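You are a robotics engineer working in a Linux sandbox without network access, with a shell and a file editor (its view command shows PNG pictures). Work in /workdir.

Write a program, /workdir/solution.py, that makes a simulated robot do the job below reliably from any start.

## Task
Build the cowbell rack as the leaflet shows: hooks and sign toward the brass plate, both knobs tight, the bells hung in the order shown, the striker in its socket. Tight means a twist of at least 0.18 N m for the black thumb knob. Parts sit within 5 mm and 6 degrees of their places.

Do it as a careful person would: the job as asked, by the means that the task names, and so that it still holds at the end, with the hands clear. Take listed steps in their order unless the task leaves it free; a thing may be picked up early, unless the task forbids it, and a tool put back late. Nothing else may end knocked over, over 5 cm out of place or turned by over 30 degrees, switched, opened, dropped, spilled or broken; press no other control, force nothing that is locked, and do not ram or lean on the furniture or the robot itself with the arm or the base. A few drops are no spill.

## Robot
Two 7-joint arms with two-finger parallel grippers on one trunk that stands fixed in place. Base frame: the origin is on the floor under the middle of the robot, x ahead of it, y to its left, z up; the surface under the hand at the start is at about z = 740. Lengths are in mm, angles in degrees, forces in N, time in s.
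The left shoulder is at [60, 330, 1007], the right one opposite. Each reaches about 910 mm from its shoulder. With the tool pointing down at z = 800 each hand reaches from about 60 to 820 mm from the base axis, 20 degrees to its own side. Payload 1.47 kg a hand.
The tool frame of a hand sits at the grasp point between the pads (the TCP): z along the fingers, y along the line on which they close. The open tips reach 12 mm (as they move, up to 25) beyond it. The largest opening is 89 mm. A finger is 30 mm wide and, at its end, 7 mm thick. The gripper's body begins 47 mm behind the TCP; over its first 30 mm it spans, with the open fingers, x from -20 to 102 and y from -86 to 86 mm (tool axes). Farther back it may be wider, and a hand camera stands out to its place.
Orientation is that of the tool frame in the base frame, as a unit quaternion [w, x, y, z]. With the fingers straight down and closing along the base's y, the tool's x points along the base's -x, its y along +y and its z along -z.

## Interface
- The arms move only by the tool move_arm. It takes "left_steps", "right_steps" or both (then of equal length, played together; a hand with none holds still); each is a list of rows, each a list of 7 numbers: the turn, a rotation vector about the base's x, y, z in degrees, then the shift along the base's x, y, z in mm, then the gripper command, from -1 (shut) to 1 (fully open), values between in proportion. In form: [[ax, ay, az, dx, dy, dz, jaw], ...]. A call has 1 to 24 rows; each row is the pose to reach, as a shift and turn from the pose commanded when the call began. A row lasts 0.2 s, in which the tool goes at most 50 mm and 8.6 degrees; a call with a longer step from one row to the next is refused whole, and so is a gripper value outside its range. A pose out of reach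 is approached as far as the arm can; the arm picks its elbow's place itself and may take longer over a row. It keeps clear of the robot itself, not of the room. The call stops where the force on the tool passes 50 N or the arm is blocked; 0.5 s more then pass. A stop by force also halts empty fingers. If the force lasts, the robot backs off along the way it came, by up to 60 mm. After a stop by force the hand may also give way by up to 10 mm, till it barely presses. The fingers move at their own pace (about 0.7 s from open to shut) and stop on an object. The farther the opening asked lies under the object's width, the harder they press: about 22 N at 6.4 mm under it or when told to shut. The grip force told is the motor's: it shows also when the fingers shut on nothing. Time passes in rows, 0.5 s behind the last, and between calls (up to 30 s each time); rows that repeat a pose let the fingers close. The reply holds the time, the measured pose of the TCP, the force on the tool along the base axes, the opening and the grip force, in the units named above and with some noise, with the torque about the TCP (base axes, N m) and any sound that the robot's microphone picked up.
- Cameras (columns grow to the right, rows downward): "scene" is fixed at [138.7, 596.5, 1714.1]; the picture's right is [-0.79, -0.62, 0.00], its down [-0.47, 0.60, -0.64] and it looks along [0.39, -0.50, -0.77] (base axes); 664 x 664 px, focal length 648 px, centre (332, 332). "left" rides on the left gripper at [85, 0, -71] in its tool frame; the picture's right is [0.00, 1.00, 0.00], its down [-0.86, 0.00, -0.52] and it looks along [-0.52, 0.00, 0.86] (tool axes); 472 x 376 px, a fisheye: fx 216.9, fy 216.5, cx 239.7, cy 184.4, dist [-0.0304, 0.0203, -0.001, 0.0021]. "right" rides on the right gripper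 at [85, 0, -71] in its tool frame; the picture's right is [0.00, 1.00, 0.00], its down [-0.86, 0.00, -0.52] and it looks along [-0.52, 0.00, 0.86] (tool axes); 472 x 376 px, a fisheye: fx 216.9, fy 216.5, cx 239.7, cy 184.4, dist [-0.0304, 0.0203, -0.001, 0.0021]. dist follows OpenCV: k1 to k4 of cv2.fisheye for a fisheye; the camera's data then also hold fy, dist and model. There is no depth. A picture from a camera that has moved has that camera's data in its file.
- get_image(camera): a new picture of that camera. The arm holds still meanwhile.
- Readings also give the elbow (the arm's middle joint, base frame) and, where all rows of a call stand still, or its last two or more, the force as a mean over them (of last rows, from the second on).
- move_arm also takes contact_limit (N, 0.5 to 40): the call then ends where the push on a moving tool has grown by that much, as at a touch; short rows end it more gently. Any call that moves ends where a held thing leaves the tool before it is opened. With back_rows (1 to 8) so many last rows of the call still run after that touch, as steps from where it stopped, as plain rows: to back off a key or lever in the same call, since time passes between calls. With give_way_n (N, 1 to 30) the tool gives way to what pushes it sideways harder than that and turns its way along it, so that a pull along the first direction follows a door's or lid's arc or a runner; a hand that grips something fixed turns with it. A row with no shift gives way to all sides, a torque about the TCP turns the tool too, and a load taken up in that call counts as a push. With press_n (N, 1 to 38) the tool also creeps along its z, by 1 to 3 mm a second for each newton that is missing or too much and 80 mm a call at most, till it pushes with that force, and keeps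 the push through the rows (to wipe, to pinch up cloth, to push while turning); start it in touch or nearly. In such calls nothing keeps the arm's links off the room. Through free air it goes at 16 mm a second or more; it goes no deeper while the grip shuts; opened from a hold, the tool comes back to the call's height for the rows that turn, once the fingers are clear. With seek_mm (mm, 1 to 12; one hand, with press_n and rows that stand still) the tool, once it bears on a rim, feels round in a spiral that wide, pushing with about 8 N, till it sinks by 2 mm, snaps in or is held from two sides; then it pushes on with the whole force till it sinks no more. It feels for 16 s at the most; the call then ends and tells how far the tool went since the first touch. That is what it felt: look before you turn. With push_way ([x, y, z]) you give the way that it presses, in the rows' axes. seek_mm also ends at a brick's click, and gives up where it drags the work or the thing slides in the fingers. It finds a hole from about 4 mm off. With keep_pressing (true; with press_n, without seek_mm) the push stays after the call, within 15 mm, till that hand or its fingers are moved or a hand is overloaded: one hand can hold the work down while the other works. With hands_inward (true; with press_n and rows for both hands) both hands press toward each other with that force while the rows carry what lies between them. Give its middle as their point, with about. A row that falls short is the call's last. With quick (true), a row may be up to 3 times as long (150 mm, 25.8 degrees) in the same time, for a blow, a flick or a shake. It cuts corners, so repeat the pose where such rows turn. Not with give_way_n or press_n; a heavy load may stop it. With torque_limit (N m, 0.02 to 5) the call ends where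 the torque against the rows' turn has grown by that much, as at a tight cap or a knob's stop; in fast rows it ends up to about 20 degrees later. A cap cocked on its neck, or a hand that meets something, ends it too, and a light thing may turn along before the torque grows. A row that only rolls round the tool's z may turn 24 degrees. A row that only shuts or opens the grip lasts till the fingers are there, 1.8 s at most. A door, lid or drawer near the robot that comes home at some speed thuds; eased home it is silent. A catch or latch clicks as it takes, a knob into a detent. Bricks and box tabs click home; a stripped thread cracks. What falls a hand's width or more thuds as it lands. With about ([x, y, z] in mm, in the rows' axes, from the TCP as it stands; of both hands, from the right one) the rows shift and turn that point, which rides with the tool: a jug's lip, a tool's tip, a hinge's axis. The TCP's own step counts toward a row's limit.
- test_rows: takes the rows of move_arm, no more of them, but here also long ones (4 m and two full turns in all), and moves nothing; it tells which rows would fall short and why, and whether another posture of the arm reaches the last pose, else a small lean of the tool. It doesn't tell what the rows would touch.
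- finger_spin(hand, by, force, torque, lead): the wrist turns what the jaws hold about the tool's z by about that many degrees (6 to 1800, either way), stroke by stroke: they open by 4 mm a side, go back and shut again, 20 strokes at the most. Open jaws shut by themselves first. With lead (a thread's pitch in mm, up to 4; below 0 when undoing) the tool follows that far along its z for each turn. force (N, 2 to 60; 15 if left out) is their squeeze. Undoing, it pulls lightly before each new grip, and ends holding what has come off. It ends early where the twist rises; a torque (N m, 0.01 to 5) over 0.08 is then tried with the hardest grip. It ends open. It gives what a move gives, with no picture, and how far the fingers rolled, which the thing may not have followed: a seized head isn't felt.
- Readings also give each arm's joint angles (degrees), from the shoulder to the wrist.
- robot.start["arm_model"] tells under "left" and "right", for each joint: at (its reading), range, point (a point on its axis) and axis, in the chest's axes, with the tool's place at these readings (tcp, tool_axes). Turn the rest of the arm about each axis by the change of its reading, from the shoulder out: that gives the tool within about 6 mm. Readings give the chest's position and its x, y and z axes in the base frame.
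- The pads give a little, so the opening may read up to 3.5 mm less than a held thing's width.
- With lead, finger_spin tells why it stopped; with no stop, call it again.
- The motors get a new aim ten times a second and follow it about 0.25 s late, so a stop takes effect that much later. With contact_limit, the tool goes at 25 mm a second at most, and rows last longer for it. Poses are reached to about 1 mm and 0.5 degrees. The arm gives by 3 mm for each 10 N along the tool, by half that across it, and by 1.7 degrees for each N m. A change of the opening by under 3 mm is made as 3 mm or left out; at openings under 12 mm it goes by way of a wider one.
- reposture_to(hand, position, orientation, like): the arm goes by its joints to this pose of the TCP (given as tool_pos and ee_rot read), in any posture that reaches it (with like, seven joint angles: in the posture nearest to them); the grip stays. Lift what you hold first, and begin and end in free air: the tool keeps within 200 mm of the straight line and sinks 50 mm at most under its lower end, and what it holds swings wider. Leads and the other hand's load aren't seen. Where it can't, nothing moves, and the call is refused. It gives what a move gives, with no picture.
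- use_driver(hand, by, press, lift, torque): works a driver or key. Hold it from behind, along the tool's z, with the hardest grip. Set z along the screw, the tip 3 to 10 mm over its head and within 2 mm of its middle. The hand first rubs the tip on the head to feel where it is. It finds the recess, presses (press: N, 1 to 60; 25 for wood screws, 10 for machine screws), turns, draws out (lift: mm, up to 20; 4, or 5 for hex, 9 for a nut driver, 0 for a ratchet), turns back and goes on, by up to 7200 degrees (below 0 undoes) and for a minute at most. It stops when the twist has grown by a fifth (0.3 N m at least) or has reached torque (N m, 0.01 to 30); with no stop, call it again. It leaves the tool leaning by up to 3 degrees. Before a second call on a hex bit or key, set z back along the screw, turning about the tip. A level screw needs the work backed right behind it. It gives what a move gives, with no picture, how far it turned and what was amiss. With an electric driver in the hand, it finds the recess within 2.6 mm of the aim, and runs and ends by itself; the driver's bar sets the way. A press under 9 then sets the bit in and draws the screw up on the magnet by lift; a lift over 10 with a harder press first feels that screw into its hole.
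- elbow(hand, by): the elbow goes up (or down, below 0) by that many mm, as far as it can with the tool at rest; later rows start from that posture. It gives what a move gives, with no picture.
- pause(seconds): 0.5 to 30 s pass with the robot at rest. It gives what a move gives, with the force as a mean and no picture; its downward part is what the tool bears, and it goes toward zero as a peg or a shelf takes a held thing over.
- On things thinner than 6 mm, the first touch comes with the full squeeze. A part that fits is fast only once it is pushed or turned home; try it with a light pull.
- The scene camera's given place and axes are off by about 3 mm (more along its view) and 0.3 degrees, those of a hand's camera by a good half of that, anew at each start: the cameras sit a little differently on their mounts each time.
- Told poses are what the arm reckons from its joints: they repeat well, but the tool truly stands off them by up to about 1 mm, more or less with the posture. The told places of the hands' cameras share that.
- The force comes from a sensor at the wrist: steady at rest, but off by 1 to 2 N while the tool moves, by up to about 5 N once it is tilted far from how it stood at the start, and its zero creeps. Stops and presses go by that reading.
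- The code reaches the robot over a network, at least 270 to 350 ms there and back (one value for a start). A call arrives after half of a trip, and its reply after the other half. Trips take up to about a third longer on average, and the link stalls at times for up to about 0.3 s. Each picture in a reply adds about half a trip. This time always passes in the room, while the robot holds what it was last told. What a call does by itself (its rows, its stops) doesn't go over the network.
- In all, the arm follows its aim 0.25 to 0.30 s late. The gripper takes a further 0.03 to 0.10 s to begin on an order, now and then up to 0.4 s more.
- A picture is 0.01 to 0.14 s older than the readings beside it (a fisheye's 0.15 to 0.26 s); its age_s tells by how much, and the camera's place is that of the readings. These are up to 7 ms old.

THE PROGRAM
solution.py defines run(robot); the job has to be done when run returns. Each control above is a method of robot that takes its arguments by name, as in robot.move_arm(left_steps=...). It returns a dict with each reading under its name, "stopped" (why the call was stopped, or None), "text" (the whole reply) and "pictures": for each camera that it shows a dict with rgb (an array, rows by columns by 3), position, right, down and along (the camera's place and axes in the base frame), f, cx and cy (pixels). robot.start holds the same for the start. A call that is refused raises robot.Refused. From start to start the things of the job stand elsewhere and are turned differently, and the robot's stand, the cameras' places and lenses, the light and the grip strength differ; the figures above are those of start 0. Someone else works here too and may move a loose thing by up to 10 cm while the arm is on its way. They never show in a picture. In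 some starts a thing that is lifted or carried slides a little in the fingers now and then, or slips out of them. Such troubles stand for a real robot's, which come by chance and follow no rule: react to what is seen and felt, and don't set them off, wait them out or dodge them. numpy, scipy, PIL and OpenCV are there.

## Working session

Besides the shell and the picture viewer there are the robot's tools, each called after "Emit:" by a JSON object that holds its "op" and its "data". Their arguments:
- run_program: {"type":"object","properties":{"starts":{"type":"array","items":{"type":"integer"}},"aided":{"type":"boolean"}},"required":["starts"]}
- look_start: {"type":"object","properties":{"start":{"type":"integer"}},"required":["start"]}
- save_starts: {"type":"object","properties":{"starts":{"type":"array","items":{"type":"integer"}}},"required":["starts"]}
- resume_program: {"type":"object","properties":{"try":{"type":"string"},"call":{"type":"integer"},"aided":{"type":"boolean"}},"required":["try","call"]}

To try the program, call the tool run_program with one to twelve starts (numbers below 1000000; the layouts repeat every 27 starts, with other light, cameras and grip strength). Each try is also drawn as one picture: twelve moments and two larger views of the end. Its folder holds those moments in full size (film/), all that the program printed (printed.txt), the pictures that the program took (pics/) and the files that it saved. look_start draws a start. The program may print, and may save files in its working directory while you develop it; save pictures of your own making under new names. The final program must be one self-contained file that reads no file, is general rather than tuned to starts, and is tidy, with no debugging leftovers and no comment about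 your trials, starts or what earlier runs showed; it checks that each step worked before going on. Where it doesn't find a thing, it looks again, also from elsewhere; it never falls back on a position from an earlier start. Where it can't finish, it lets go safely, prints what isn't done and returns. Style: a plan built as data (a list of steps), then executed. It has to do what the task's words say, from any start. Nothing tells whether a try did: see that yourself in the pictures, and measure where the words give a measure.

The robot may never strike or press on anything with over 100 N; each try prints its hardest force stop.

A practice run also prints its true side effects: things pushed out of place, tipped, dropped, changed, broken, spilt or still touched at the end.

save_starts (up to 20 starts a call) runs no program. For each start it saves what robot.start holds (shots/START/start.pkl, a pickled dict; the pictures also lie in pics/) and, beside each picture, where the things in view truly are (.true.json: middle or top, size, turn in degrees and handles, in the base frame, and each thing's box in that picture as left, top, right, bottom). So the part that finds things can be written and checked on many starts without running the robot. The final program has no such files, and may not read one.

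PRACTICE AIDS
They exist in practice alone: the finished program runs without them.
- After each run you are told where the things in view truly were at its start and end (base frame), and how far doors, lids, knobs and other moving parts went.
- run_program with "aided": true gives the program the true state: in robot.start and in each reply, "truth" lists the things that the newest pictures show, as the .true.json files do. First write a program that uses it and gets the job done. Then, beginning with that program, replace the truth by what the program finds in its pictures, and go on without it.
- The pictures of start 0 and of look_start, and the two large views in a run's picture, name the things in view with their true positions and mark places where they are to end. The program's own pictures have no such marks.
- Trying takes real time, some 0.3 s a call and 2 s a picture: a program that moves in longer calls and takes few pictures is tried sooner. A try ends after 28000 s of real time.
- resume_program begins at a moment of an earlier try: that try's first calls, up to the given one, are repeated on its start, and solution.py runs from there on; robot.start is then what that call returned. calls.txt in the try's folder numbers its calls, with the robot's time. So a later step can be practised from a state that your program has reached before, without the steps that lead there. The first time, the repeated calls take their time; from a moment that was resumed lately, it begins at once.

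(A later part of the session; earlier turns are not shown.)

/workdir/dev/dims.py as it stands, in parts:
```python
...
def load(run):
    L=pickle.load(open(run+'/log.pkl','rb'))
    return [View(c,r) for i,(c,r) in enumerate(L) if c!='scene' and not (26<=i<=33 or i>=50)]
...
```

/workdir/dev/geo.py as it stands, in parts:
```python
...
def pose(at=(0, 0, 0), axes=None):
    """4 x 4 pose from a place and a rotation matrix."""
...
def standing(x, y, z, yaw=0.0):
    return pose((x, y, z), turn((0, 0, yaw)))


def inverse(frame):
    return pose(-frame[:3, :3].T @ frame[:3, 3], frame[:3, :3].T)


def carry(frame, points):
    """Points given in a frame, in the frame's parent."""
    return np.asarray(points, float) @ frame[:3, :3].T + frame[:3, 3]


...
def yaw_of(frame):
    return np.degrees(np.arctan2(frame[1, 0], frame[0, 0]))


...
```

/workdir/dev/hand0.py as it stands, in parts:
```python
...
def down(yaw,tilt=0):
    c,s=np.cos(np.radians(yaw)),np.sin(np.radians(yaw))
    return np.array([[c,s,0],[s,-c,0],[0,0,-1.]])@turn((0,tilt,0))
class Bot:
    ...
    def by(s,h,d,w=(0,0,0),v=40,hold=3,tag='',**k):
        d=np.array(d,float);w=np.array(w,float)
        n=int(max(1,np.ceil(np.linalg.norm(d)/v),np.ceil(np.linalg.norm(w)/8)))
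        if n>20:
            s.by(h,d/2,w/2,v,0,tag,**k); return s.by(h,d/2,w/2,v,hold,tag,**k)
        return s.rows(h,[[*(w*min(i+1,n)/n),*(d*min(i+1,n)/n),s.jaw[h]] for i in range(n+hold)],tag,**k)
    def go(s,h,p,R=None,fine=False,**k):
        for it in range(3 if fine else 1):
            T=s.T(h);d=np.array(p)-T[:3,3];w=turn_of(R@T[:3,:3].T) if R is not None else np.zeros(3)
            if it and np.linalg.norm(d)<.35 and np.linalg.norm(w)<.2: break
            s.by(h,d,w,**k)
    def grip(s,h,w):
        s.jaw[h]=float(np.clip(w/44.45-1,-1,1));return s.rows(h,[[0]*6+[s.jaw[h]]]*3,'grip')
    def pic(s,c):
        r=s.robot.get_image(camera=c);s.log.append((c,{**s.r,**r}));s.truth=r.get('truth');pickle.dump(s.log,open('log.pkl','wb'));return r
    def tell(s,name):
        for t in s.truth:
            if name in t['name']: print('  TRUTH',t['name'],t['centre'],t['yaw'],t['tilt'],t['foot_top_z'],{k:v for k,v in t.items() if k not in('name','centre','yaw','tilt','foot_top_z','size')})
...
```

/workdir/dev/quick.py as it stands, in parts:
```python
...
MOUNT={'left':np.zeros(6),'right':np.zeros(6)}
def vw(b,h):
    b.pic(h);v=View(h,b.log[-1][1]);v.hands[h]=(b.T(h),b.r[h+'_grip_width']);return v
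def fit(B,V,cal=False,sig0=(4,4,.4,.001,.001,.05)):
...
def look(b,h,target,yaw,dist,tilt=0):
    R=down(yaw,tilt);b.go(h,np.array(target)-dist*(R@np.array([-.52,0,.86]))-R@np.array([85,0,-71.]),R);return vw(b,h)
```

Emit:
{"op": "run_program", "data": {"starts": [14], "aided": true}}

```text
start 14: the program ran to its end; ended at 146 s after 62 calls; force stops 0; side effects: none; picture: runs/009_start14/film.png
truly, at the start (base frame, mm): slate rack base middle [602.0, 8.0, 765.0], turned -92.0 degrees; oak post middle [609.0, 292.0, 840.0], turned -87.0 degrees; oak post middle [729.0, 299.0, 840.0], turned -87.0 degrees; hook beam middle [461.0, -58.0, 753.0], turned -86.0 degrees; supper sign middle [594.0, 421.0, 765.0], turned 17.0 degrees; red cowbell middle [588.0, -312.0, 782.0], turned -38.0 degrees; yellow cowbell middle [438.0, -372.0, 778.0], turned -160.0 degrees; green cowbell middle [366.0, -186.0, 776.0], turned -123.0 degrees; white cowbell middle [729.0, -120.0, 773.0], turned 25.0 degrees; bell striker middle [669.0, 295.0, 805.0], turned -87.0 degrees; black thumb knob middle [730.0, 24.0, 751.0], turned -5.0 degrees; black thumb knob middle [378.0, 29.0, 751.0], turned -117.0 degrees; wooden parts holder middle [669.0, 295.0, 760.0], turned 3.0 degrees
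truly, at the end (base frame, mm): slate rack base middle [602.0, 8.0, 765.0], turned -92.0 degrees; oak post middle [619.0, -160.0, 848.0], turned -91.0 degrees; oak post middle [629.0, 175.0, 848.0], turned -91.0 degrees; hook beam middle [461.0, -58.0, 753.0], turned -86.0 degrees; supper sign middle [594.0, 421.0, 765.0], turned 17.0 degrees; red cowbell middle [588.0, -312.0, 782.0], turned -38.0 degrees; yellow cowbell middle [438.0, -372.0, 778.0], turned -160.0 degrees; green cowbell middle [366.0, -186.0, 776.0], turned -123.0 degrees; white cowbell middle [729.0, -120.0, 773.0], turned 25.0 degrees; bell striker middle [669.0, 295.0, 805.0], turned -87.0 degrees; black thumb knob middle [730.0, 24.0, 751.0], turned -5.0 degrees; black thumb knob middle [378.0, 29.0, 751.0], turned -117.0 degrees; bell rack leaflet middle [901.0, -17.0, 873.0], turned -83.0 degrees
08, 0.0] w 22.0 27.6 J7 11.1  
lift left t 107.9 [608.3, 292.7, 938.9] F [-0.4, -0.2, -0.9] M [0.03, -0.06, 0.01] w 22.0 27.9 J7 10.8  
fit post [607.29 292.85 794.32] [  0.21  -0.55 -86.76]
in hand [-49.4   -0.21 135.89] [-47.84   0.   134.23]
  TRUTH oak post [609.0, 293.0, 885.0] -87.0 0 [796.0, 974.0] {}
  TRUTH oak post [629.0, 176.0, 848.0] -91.0 0 [760.0, 937.0] {}
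 left t 111.5 [519.7, -0.2, 990.1] F [-0.5, -0.3, -0.8] M [0.05, -0.08, 0.03] w 22.0 28.2 J7 47.7  
 left t 113.9 [620.6, -160.1, 953.5] F [-0.2, 0.2, -0.7] M [-0.03, -0.03, 0.0] w 22.0 27.7 J7 51.0  
 left t 115.6 [619.7, -160.6, 938.6] F [-0.3, -0.2, -0.7] M [0.03, -0.05, 0.02] w 22.0 27.6 J7 51.3  
 left t 117.2 [620.7, -160.3, 938.5] F [-0.2, -0.3, -0.6] M [0.04, -0.02, 0.03] w 22.0 28.2 J7 51.2  
 left t 118.9 [620.0, -160.6, 939.3] F [-0.4, -0.3, -0.8] M [0.04, -0.06, 0.02] w 22.0 28.2 J7 51.3  
  TRUTH oak post [621.0, -161.0, 886.0] -92.0 1 [797.0, 974.0] {}
  TRUTH oak post [629.0, 176.0, 848.0] -91.0 0 [760.0, 937.0] {}
insert left t 121.7 [619.7, -159.5, 925.7] F [0.2, -0.4, -1.3] M [0.0, 0.01, 0.02] w 22.0 27.7 J7 51.9 stopped in row 7 (left hand): the force on the tool changed by as much as was asked; the commanded pose now lies on the row's line, as far along as the tool got {'stopped in row 7 (left hand)': "the force on the tool changed by as much as was asked; the commanded pose now lies on the row's line, as far along as the tool got"}
  TRUTH oak post [621.0, -160.0, 874.0] -92.0 1 [786.0, 963.0] {}
  TRUTH oak post [629.0, 176.0, 848.0] -91.0 0 [760.0, 937.0] {}
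foot [168.34040642  21.83252097  42.99183208]
press left t 141.2 [617.3, -161.0, 901.9] F [0.4, 2.6, 8.7] M [0.34, -0.01, 0.0] w 22.0 28.1 J7 53.9  {'the left tool went since the first touch': [-2.7, -0.7, -0.6]}
t: 141.2
left_tool_pos: [617.3, -161.0, 901.9]
left_ee_rot: [0.006, 0.985, -0.008, 0.174]
left_wrist_force: [0.4, 2.6, 8.7]
left_mean force: [-0.69, -0.05, 6.47]
left_torque: [0.34, -0.01, 0.0]
left_g
  TRUTH oak post [619.0, -160.0, 849.0] -91.0 1 [760.0, 937.0] {}
  TRUTH oak post [629.0, 175.0, 848.0] -91.0 0 [760.0, 937.0] {}
foot [170.63171312  20.90808167  19.19913489]
grip left t 143.8 [617.3, -160.8, 901.9] F [-0.1, -0.1, 0.2] M [0.02, 0.0, 0.01] w 45.2 0.1 J7 53.9  
 left t 145.8 [594.7, -162.5, 972.9] F [-0.4, -0.2, -0.2] M [0.04, -0.06, 0.03] w 45.2 0.1 J7 52.9  
  TRUTH oak post [619.0, -160.0, 848.0] -91.0 0 [760.0, 937.0] {}
  TRUTH oak post [629.0, 175.0, 848.0] -91.0 0 [760.0, 937.0] {}
```

```bash
cd /workdir; R=$(ls -d runs/* | tail -1); grep -n -E "fit|mount|in hand|foot|insert|press|lift|grip|TRUTH|stopp|Error" $R/printed.txt | cut -c1-260; tail -1 $R/calls.txt
```

```text
16:mount {'left': [-0.93, 3.18, 2.61, 0.11, -0.21, -0.1], 'right': [0.85, -1.24, 4.36, 0.18, 0.05, -0.11]}
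17:fit base [601.96   8.82 740.2 ] [-4.000e-02  2.000e-02 -9.153e+01]
18:fit post [608.26 293.45 751.9 ] [  0.32   0.21 -86.73]
19:fit post [727.68 299.49 752.17] [ -0.2    0.15 -86.83]
20:grip left t 48.1 [449.8, 380.2, 1079.9] F [-0.3, -0.1, 0.2] M [0.01, -0.05, -0.01] w 45.2 0.1 J7 -5.2  
25:grip left t 57.9 [728.1, 298.8, 895.1] F [-0.2, 0.1, 0.0] M [0.0, -0.05, 0.0] w 22.0 28.4 J7 4.8  
26:lift left t 60.0 [728.2, 299.0, 939.6] F [-0.2, -0.2, -0.7] M [0.02, -0.02, 0.0] w 22.0 27.6 J7 4.9  
27:fit post [727.68 298.86 796.43] [ -0.18  -0.27 -86.73]
28:in hand [ -0.8   -0.47 143.17] [ -0.67   0.   142.93]
29:  TRUTH oak post [609.0, 292.0, 840.0] -87.0 0 [752.0, 929.0] {}
30:  TRUTH oak post [729.0, 299.0, 885.0] -87.0 0 [796.0, 974.0] {}
35:  TRUTH oak post [609.0, 292.0, 840.0] -87.0 0 [752.0, 929.0] {}
36:  TRUTH oak post [629.0, 177.0, 885.0] -91.0 0 [797.0, 974.0] {}
37:insert left t 72.0 [628.6, 175.9, 902.9] F [-0.5, -1.5, 0.5] M [-0.19, -0.05, -0.01] w 22.0 27.5 J7 13.0 stopped in row 15 (left hand): the force on the tool changed by as much as was asked; the commanded pose now lies on the row's line, as far along as the
38:  TRUTH oak post [609.0, 292.0, 840.0] -87.0 0 [752.0, 929.0] {}
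39:  TRUTH oak post [629.0, 176.0, 849.0] -91.0 0 [760.0, 937.0] {}
40:foot [-167.16002238   21.79218869   19.8105496 ]
41:press left t 89.9 [628.8, 176.1, 902.1] F [-3.1, -4.1, 8.4] M [-0.14, 0.16, -0.18] w 22.0 28.0 J7 13.7  {'the left tool went since the first touch': [-0.2, 0.3, -1.0]}
48:left_grip
49:  TRUTH oak post [609.0, 292.0, 840.0] -87.0 0 [752.0, 929.0] {}
50:  TRUTH oak post [629.0, 176.0, 849.0] -91.0 1 [760.0, 937.0] {}
51:foot [-167.06407388   21.71292699   19.01297411]
52:grip left t 92.9 [628.8, 176.4, 902.1] F [-0.4, -0.2, -0.1] M [0.03, -0.06, 0.01] w 44.8 0.1 J7 13.5  
54:  TRUTH oak post [609.0, 292.0, 840.0] -87.0 0 [752.0, 929.0] {}
55:  TRUTH oak post [629.0, 176.0, 848.0] -91.0 0 [760.0, 937.0] {}
56:grip left t 96.9 [609.1, 179.6, 975.2] F [-0.1, -0.4, 0.1] M [0.05, -0.02, 0.0] w 44.8 0.1 J7 14.6  
61:grip left t 105.9 [608.4, 292.4, 894.4] F [-0.5, 0.1, 0.0] M [0.02, -0.08, 0.0] w 22.0 27.6 J7 11.1  
62:lift left t 107.9 [608.3, 292.7, 938.9] F [-0.4, -0.2, -0.9] M [0.03, -0.06, 0.01] w 22.0 27.9 J7 10.8  
63:fit post [607.29 292.85 794.32] [  0.21  -0.55 -86.76]
64:in hand [-49.4   -0.21 135.89] [-47.84   0.   134.23]
65:  TRUTH oak post [609.0, 293.0, 885.0] -87.0 0 [796.0, 974.0] {}
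66:  TRUTH oak post [629.0, 176.0, 848.0] -91.0 0 [760.0, 937.0] {}
72:  TRUTH oak post [621.0, -161.0, 886.0] -92.0 1 [797.0, 974.0] {}
73:  TRUTH oak post [629.0, 176.0, 848.0] -91.0 0 [760.0, 937.0] {}
74:insert left t 121.7 [619.7, -159.5, 925.7] F [0.2, -0.4, -1.3] M [0.0, 0.01, 0.02] w 22.0 27.7 J7 51.9 stopped in row 7 (left hand): the force on the tool changed by as much as was asked; the commanded pose now lies on the row's line, as far along as the to
75:  TRUTH oak post [621.0, -160.0, 874.0] -92.0 1 [786.0, 963.0] {}
76:  TRUTH oak post [629.0, 176.0, 848.0] -91.0 0 [760.0, 937.0] {}
77:foot [168.34040642  21.83252097  42.99183208]
78:press left t 141.2 [617.3, -161.0, 901.9] F [0.4, 2.6, 8.7] M [0.34, -0.01, 0.0] w 22.0 28.1 J7 53.9  {'the left tool went since the first touch': [-2.7, -0.7, -0.6]}
86:  TRUTH oak post [619.0, -160.0, 849.0] -91.0 1 [760.0, 937.0] {}
87:  TRUTH oak post [629.0, 175.0, 848.0] -91.0 0 [760.0, 937.0] {}
88:foot [170.63171312  20.90808167  19.19913489]
89:grip left t 143.8 [617.3, -160.8, 901.9] F [-0.1, -0.1, 0.2] M [0.02, 0.0, 0.01] w 45.2 0.1 J7 53.9  
91:  TRUTH oak post [619.0, -160.0, 848.0] -91.0 0 [760.0, 937.0] {}
92:  TRUTH oak post [629.0, 175.0, 848.0] -91.0 0 [760.0, 937.0] {}
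62 146.1 s get_image
```

```bash
cd /workdir; sed -i 's/^    def say(s,h,t=..):/    def say(s,h,t=""):\n        if not t and not s.r["stopped"]: return/; s/r\[.stopped.\] or ..,{k:v for k,v in r.items() if not k.startswith((.left.,.right.,.chest.))/(r["stopped"] or "")[:70],{k:v for k,v in r.items() if not k.startswith(("left","right","chest","stopped"))/' dev/hand0.py; cat > solution.py <<'E'
import sys; sys.path.insert(0,'/workdir/dev')
from quick import *
def run(robot):
    b=Bot(robot);h='left'
    B,M=pickle.load(open('/workdir/v/st14.pkl','rb'));MOUNT.update(M)
    b.go('right',[450,-200,1000],down(0))
    b.go(h,[520,130,1050],down(90));b.go(h,[500,50,1080],down(90,-50))
    for w in(89,45,22):
        b.grip('right',w);vw(b,h)
    b.go('right',[450,-200,1000],down(90))
    for w in(22,45,89):
        b.grip('right',w);vw(b,h)
    b.go(h,[450,300,1080],down(0))
    h='right'
    Bm=standing(461,-58,740,-86)@pose((0,21.5,0))
    V=[look(b,h,Bm[:3,3],y,230) for y in(0,-86)]
    Bm,=fit([('beam',Bm)],V)
    b.go(h,[500,-160,1030],down(-86))
    V=[look(b,h,carry(B,[168,22,170]),-86,150),look(b,'left',carry(B,[-168,22,170]),0,150),look(b,h,carry(B,[168,22,170]),0,150),look(b,'left',carry(B,[-168,22,170]),80,150)]
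    b.go('left',[450,330,1080],down(0))
    PP=fit([('post',B@pose((x,22.3,20))) for x in(-168,168)],V,sig0=(1,1,.4,.02,.02,.05))
    tips=[carry(F,[0,0,177]) for F in PP];print(tips,np.linalg.norm(tips[0]-tips[1]))
    b.go(h,[480,-100,1000],down(-86));b.grip(h,50)
    R=down(yaw_of(Bm));p=carry(Bm,[0,0,26])
    b.go(h,p+[0,0,60],R);b.go(h,p,R,fine=True);b.grip(h,0)
    G=inverse(b.T(h))@Bm;G[1,3]=0
    b.by(h,[0,0,50],v=15,tag='lift');v=vw(b,h);F,=fit([('beam',b.T(h)@G)],[v],sig0=(3,.3,3,.005,.03,.005));b.tell('beam')
    d=tips[1]-tips[0];c=(tips[0]+tips[1])/2
    goal=standing(*c[:2],917+20+4,np.degrees(np.arctan2(d[1],d[0])));print(goal[:3,3],yaw_of(goal))
    T=goal@inverse(G)
    b.go(h,[480,-30,995],T[:3,:3]);b.go(h,T[:3,3]+[0,0,15],T[:3,:3]);b.go(h,T[:3,3],T[:3,:3],fine=True);v=vw(b,h);b.tell('beam');fit([('beam',b.T(h)@G)],[v],sig0=(3,.3,3,.005,.03,.005))
    b.by(h,[0,0,-36],v=3,hold=0,contact_limit=5,tag='insert');vw(b,h);b.tell('beam');print('foot',carry(inverse(B),carry(b.T(h),G[:3,3])))
    b.pic('scene')
E
```

```text
(no output)
```

Emit:
{"op": "resume_program", "data": {"try": "009_start14", "call": 61, "aided": true}}

```text
start 14: the program ran to its end; ended at 234 s after 47 calls; force stops 0; side effects: rk beam is still touched; picture: runs/010_start14/film.png
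truly, at the start (base frame, mm): slate rack base middle [602.0, 8.0, 765.0], turned -92.0 degrees; oak post middle [609.0, 292.0, 840.0], turned -87.0 degrees; oak post middle [729.0, 299.0, 840.0], turned -87.0 degrees; hook beam middle [461.0, -58.0, 753.0], turned -86.0 degrees; supper sign middle [594.0, 421.0, 765.0], turned 17.0 degrees; red cowbell middle [588.0, -312.0, 782.0], turned -38.0 degrees; yellow cowbell middle [438.0, -372.0, 778.0], turned -160.0 degrees; green cowbell middle [366.0, -186.0, 776.0], turned -123.0 degrees; white cowbell middle [729.0, -120.0, 773.0], turned 25.0 degrees; bell striker middle [669.0, 295.0, 805.0], turned -87.0 degrees; black thumb knob middle [730.0, 24.0, 751.0], turned -5.0 degrees; black thumb knob middle [378.0, 29.0, 751.0], turned -117.0 degrees; wooden parts holder middle [669.0, 295.0, 760.0], turned 3.0 degrees
truly, at the end (base frame, mm): slate rack base middle [602.0, 8.0, 765.0], turned -92.0 degrees; oak post middle [619.0, -160.0, 848.0], turned -91.0 degrees; oak post middle [629.0, 175.0, 848.0], turned -91.0 degrees; hook beam middle [601.0, 8.0, 923.0], turned -92.0 degrees; supper sign middle [594.0, 421.0, 765.0], turned 17.0 degrees; red cowbell middle [588.0, -312.0, 782.0], turned -38.0 degrees; yellow cowbell middle [438.0, -372.0, 778.0], turned -160.0 degrees; green cowbell middle [366.0, -186.0, 776.0], turned -123.0 degrees; white cowbell middle [729.0, -120.0, 773.0], turned 25.0 degrees; bell striker middle [669.0, 295.0, 805.0], turned -87.0 degrees; black thumb knob middle [730.0, 24.0, 751.0], turned -5.0 degrees; black thumb knob middle [378.0, 29.0, 751.0], turned -117.0 degrees; bell rack leaflet middle [901.0, -17.0, 873.0], turned -83.0 degrees; wooden parts holder middle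 [669.0, 295.0, 760.0], turned 3.0 degrees
grip right t 156.6 [450.0, -210.1, 1004.1] F [0.6, -0.1, 0.0] M [0.02, 0.09, 0.0] w 88.7 0.2 J7 -0.8  
grip right t 159.0 [450.0, -210.1, 1004.1] F [0.5, -0.1, -0.1] M [0.03, 0.06, 0.01] w 45.2 0.1 J7 -0.8  
grip right t 161.1 [450.0, -210.1, 1004.1] F [0.6, 0.0, 0.2] M [0.01, 0.09, 0.0] w 22.4 0.0 J7 -0.8  
grip right t 166.7 [449.7, -200.2, 1000.6] F [0.2, -0.1, 0.5] M [0.03, 0.02, 0.0] w 22.4 0.1 J7 -80.1  
grip right t 168.9 [449.7, -200.2, 1000.6] F [0.2, 0.0, 0.4] M [0.01, 0.02, 0.01] w 45.2 0.0 J7 -80.1  
grip right t 171.2 [449.7, -200.2, 1000.6] F [0.4, -0.2, 0.4] M [0.05, 0.05, 0.0] w 88.7 0.1 J7 -80.1  
fit beam [482.44 -56.37 740.03] [-1.000e-02  2.000e-02 -8.609e+01]
fit post [627.56 176.33 759.99] [ -0.     0.23 -91.2 ]
fit post [ 618.97 -159.78  759.99] [-1.00e-02 -0.00e+00 -9.03e+01]
[array([627.99543185, 175.88476683, 936.98711544]), array([ 618.98687589, -159.74430373,  936.98551115])] 335.74994725782426
grip right t 210.2 [480.0, -100.1, 999.7] F [0.4, -0.1, -0.1] M [0.03, 0.07, -0.01] w 50.0 0.0 J7 114.9  
grip right t 216.3 [482.0, -56.3, 766.4] F [1.0, -0.9, 1.3] M [0.09, 0.02, -0.05] w 27.9 28.4 J7 135.3  
lift right t 218.5 [482.7, -55.7, 815.9] F [0.4, -0.1, -1.6] M [0.04, 0.05, 0.0] w 27.9 27.8 J7 132.3  
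fit beam [482.15 -55.76 790.89] [  0.33   0.61 -85.89]
  TRUTH hook beam [460.0, -58.0, 803.0] -86.0 0 [789.0, 817.0] {}
[623.49115387   8.07023155 941.        ] -91.53749595848396
  TRUTH hook beam [601.0, 8.0, 954.0] -92.0 0 [940.0, 968.0] {}
fit beam [622.91   8.26 942.11] [  0.39   0.55 -91.62]
insert right t 232.7 [623.6, 7.9, 937.0] F [0.4, -0.4, 0.2] M [-0.01, 0.03, 0.01] w 27.9 27.8 J7 132.9 stopped in row 12 (right hand): the force on the tool changed by as mu 
  TRUTH hook beam [602.0, 8.0, 924.0] -92.0 0 [910.0, 937.0] {}
foot [  0.46019971  21.61646146 170.43848766]
```

```bash
cd /workdir; ls; ls runs dev; wc -l dev/*.py
```

```text
dev
pics
runs
shots
solution.py
start0
v
dev:
__pycache__
dims.py
fitter.py
geo.py
hand0.py
models0.py
mont.py
quick.py
shapes.py
showfit.py
util.py

runs:
003_start0
004_start8
005_start1
006_start1
007_start10
008_start10
009_start14
010_start14
   89 dev/dims.py
   73 dev/fitter.py
   62 dev/geo.py
   41 dev/hand0.py
   37 dev/models0.py
   16 dev/mont.py
   41 dev/quick.py
   87 dev/shapes.py
   10 dev/showfit.py
   22 dev/util.py
  478 total
```

```bash
cd /workdir; cat dev/geo.py dev/shapes.py dev/fitter.py
```

```text
import numpy as np, cv2
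from scipy.spatial.transform import Rotation

# ---------------------------------------------------------------- geometry

def turn(vector):
    """Rotation matrix of a rotation vector in degrees."""
    return cv2.Rodrigues(np.radians(np.asarray(vector, float)))[0]


def turn_of(matrix):
    """Rotation vector in degrees of a rotation matrix or a pose."""
    return Rotation.from_matrix(matrix[:3, :3]).as_rotvec(degrees=True)


def pose(at=(0, 0, 0), axes=None):
    """4 x 4 pose from a place and a rotation matrix."""
    result = np.eye(4)
    result[:3, 3] = at
    if axes is not None:
        result[:3, :3] = axes
    return result


def standing(x, y, z, yaw=0.0):
    return pose((x, y, z), turn((0, 0, yaw)))


def inverse(frame):
    return pose(-frame[:3, :3].T @ frame[:3, 3], frame[:3, :3].T)


def carry(frame, points):
    """Points given in a frame, in the frame's parent."""
    return np.asarray(points, float) @ frame[:3, :3].T + frame[:3, 3]


def shifted(frame, by):
    return pose(frame[:3, 3] + by, frame[:3, :3])


def unit(vectors):
    vectors = np.asarray(vectors, float)
    return vectors / np.maximum(np.linalg.norm(vectors, axis=-1, keepdims=True), 1e-9)


def yaw_of(frame):
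    return np.degrees(np.arctan2(frame[1, 0], frame[0, 0]))


def lean_of(frame):
    """Angle between a frame's z and the vertical."""
    return np.degrees(np.arccos(np.clip(frame[2, 2], -1, 1)))


def gap(a, b):
    """Distance and angle between two poses."""
    return np.linalg.norm(a[:3, 3] - b[:3, 3]), np.linalg.norm(turn_of(a[:3, :3] @ b[:3, :3].T))


def wrap(angle):
    return (angle + 180) % 360 - 180
from geo import *
# ---------------------------------------------------------------- solid models

def ring(half_x, half_y, z, bevel=0.0, at=(0, 0)):
    """Level rectangle, with cut corners if bevelled."""
    a, b = half_x, half_y
    if bevel:
        corners = [(a, b - bevel), (a - bevel, b), (bevel - a, b), (-a, b - bevel)]
    else:
        corners = [(a, b), (-a, b)]
    corners += [(-x, -y) for x, y in corners]
    return np.array([(at[0] + x, at[1] + y, z) for x, y in corners], float)


def circle(centre, radius, axis=(0, 0, 1), sides=16):
    axis = unit(axis)
    u = unit(np.cross((0, 1, 0) if abs(axis[2]) > 0.9 else (0, 0, 1), axis))
    angles = np.arange(sides) * 2 * np.pi / sides
    return centre + radius * (np.outer(np.cos(angles), u) + np.outer(np.sin(angles), np.cross(axis, u)))


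def box(half_x, half_y, low, high, at=(0, 0)):
    return ring(half_x, half_y, low, at=at), ring(half_x, half_y, high, at=at)


def rod(a, b, radius, end_radius=None, sides=16):
    a, b = np.array(a, float), np.array(b, float)
    return circle(a, radius, b - a, sides), circle(b, end_radius or radius, b - a, sides)


class Shape:
    """A rigid thing: convex solids, each spanned between two rings, and outlines drawn on them."""

    def __init__(self, solids, marks=(), step=3.0, counts=None):
        edges, planes, self.first_plane = [], [], []
        for low, high in solids:
            middle = (low.mean(0) + high.mean(0)) / 2
            next_low, next_high = np.roll(low, -1, 0), np.roll(high, -1, 0)
            normals = unit(np.vstack([np.cross(next_high - low, high - next_low),
                                      np.cross(low, next_low).sum(0), np.cross(high, next_high).sum(0)]))
            spots = np.vstack([(low + next_high) / 2, low[0], high[0]])
            normals *= np.sign(np.sum(normals * (spots - middle), 1))[:, None]
            self.first_plane.append(sum(len(p) for p in planes))
            planes.append(np.c_[normals, np.sum(normals * spots, 1)])
            for i in range(len(low)):
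                edges += [(low[i], next_low[i], normals[i], normals[-2]),
                          (high[i], next_high[i], normals[i], normals[-1]),
                          (low[i], high[i], normals[i], normals[(i - 1) % len(low)])]
        creased = [a @ b < 0.68 for _, _, a, b in edges]
        for outline, normal in marks:
            edges += [(a, b, normal, normal) for a, b in zip(outline, np.roll(outline, -1, 0))]
            creased += [True] * len(outline)
        a, b, first, second = (np.array(column, float) for column in zip(*edges))
        length = np.linalg.norm(b - a, axis=1)
        self.counts = counts if counts is not None else np.ceil(length / step).astype(int).clip(1)
        edge = np.repeat(np.arange(len(a)), self.counts)
        share = np.concatenate([(np.arange(n) + 0.5) / n for n in self.counts])
        self.points = a[edge] + share[:, None] * (b - a)[edge]
        self.tangents = unit(b - a)[edge]
        self.spacing = (length / self.counts)[edge]
        self.first, self.second, self.creased = first[edge], second[edge], np.array(creased)[edge]
        self.planes = np.vstack(planes)
        self.solids = solids
        corners = np.vstack([np.vstack(solid) for solid in solids])
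        self.corners = corners
        self.middle = (corners.min(0) + corners.max(0)) / 2
        self.radius = np.linalg.norm(corners - self.middle, axis=1).max()

    def hides(self, eye, points, margin=0.0):
        """Which points the shape, grown by the margin, hides from the eye (all in its own frame)."""
        normals, offsets = self.planes[:, :3], self.planes[:, 3] + margin
        room = offsets - normals @ eye
        rate = (points - eye) @ normals.T
        with np.errstate(divide='ignore', invalid='ignore'):
            crossing = room / rate
        enter = np.maximum.reduceat(np.where(rate < 0, crossing, 0), self.first_plane, 1)
        leave = np.minimum.reduceat(np.where(rate >= 0, crossing, 1), self.first_plane, 1)
        return np.any(enter < np.minimum(leave, 1), 1)

    def seen_edges(self, eye):
        """Indices of the edge points that show from the eye, and which of them are on an outline."""
        rays = unit(eye - self.points)
        first, second = np.sum(rays * self.first, 1), np.sum(rays * self.second, 1)
        outline = (first > 0) != (second > 0)
        index = np.flatnonzero(outline | (self.creased & (first > 0) & (second > 0)))
        index = index[~self.hides(eye, self.points[index], -0.15)]
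        return index, outline[index]
from shapes import *
class View:
    def __init__(self, name, reply):
        p = reply['pictures'][name]
        self.name, self.rgb, self.data = name, np.asarray(p['rgb']), p
        u, _, v = np.linalg.svd(np.array([p['right'], p['down'], p['along']], float).T)
        self.told = pose(p['position'], u @ v)
        self.frame = self.told
        self.hands = {}
        self.hands[name]=(self.told@inverse(pose((85,0,-70.5),np.array([[0,1,0],[-.8563,0,-.5165],[-.5165,0,.8563]]).T)),89)
        im = self.rgb.astype('f4')
        mix = np.array([[.33,.34,.33],[.8,-.8,0],[.35,.35,-.7]],'f4')
        self.image = cv2.GaussianBlur(im @ mix.T,(0,0),0.6)
        self.valid=np.ones(im.shape[:2],'u1')
        if 'dist' in p:
            yy,xx=np.indices(im.shape[:2]); self.valid[np.hypot(xx-p['cx'],yy-p['cy'])>228]=0
            self.valid[yy>305]=0
        self.valid[:3]=0;self.valid[-3:]=0;self.valid[:,:3]=0;self.valid[:,-3:]=0
    def project(self,P):
        p=self.data;q=(P-self.frame[:3,3])@self.frame[:3,:3]
        if 'dist' not in p: return np.stack([p['cx']+p['f']*q[...,0]/q[...,2],p['cy']+p['f']*q[...,1]/q[...,2]],-1)+OFF
        r=np.hypot(q[...,0],q[...,1]);t=np.arctan2(r,q[...,2]);k=p['dist'];t2=t*t
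        s=t*(1+t2*(k[0]+t2*(k[1]+t2*(k[2]+t2*k[3]))))/np.maximum(r,1e-9)
        return np.stack([p['cx']+p['f']*q[...,0]*s,p['cy']+p['fy']*q[...,1]*s],-1)+OFF
    def inside(self,uv):
        h,w=self.valid.shape
        i=np.rint(uv).astype(int)
        return self.valid[i[:,1].clip(0,h-1),i[:,0].clip(0,w-1)]>0
OFF=-0.5
def find_edges(view,uv,n,reach):
    t=np.stack([-n[:,1],n[:,0]],1)
    d=np.arange(-reach-1.5,reach+1.6,.5)
    prof=0
    for a in (-1.3,0,1.3):
        at=(uv[:,None]+d[None,:,None]*n[:,None]+a*t[:,None]).astype('f4')
        prof=prof+cv2.remap(view.image,at[...,0],at[...,1],cv2.INTER_CUBIC,borderMode=cv2.BORDER_REPLICATE)/3
    g=np.linalg.norm(prof[:,4:]-prof[:,:-4],axis=2); d=d[2:-2]
    level=(prof[:,2:-2,0]+30)
    l,m,r=g[:,:-2],g[:,1:-1],g[:,2:]
    peak=(m>l)&(m>=r)
    off=d[1:-1]+np.where(peak,.25*(l-r)/np.minimum(l-2*m+r,-1e-6),0)
    c=m/np.sqrt(level[:,1:-1].clip(20))
    s=np.where(peak,c**3/(c**3+1.6**3),0)
    k=np.argsort(-s,1)[:,:4]
    return np.take_along_axis(off,k,1),np.take_along_axis(s,k,1)
def edge_rows(view,shape,F,blockers):
    eye=carry(inverse(F),view.frame[:3,3])
    idx,outl=shape.seen_edges(eye)
    P=carry(F,shape.points[idx]); uv=view.project(P)
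    ok=view.inside(uv)
    for s,G,m in blockers:
        if ok.any():
            Gi=inverse(G); ok[ok]=~s.hides(carry(Gi,view.frame[:3,3]),carry(Gi,P[ok]),m)
    idx,P,uv,outl=idx[ok],P[ok],uv[ok],outl[ok]
    D=np.stack([view.project(P+e)-uv for e in np.eye(3)*.1],2)*10
    t=np.einsum('nij,nj->ni',D,shape.tangents[idx]@F[:3,:3].T)
    px=np.linalg.norm(t,axis=1)*shape.spacing[idx]
    t=unit(t); n=np.stack([t[:,1],-t[:,0]],1)
    g=np.einsum('ni,nij->nj',n,D)
    return idx,P,uv,n,g,np.minimum(px/3,1.5),outl
def draw(view,items,scale=3,blockers=(),crop=None,gamma=.7):
    im=cv2.resize(view.rgb,None,fx=scale,fy=scale,interpolation=cv2.INTER_CUBIC)
    im=((im/255.)**gamma*255).astype('u1')
    allu=[]
    for s,F in items:
        uv=edge_rows(view,s,F,blockers)[2]; allu.append(uv)
        for u in uv: cv2.circle(im,tuple(np.rint((u+.5)*scale-.5).astype(int)),0 if scale<4 else 1,(0,255,255),-1)
    if crop is not None:
        u=np.vstack(allu)
        if len(u):
            c=((u.min(0)+u.max(0))/2*scale).astype(int); w,h=crop
            im=cv2.copyMakeBorder(im,h,h,w,w,cv2.BORDER_CONSTANT)[c[1]+h-h//2:c[1]+h+h//2,c[0]+w-w//2:c[0]+w+w//2]
    return im
```

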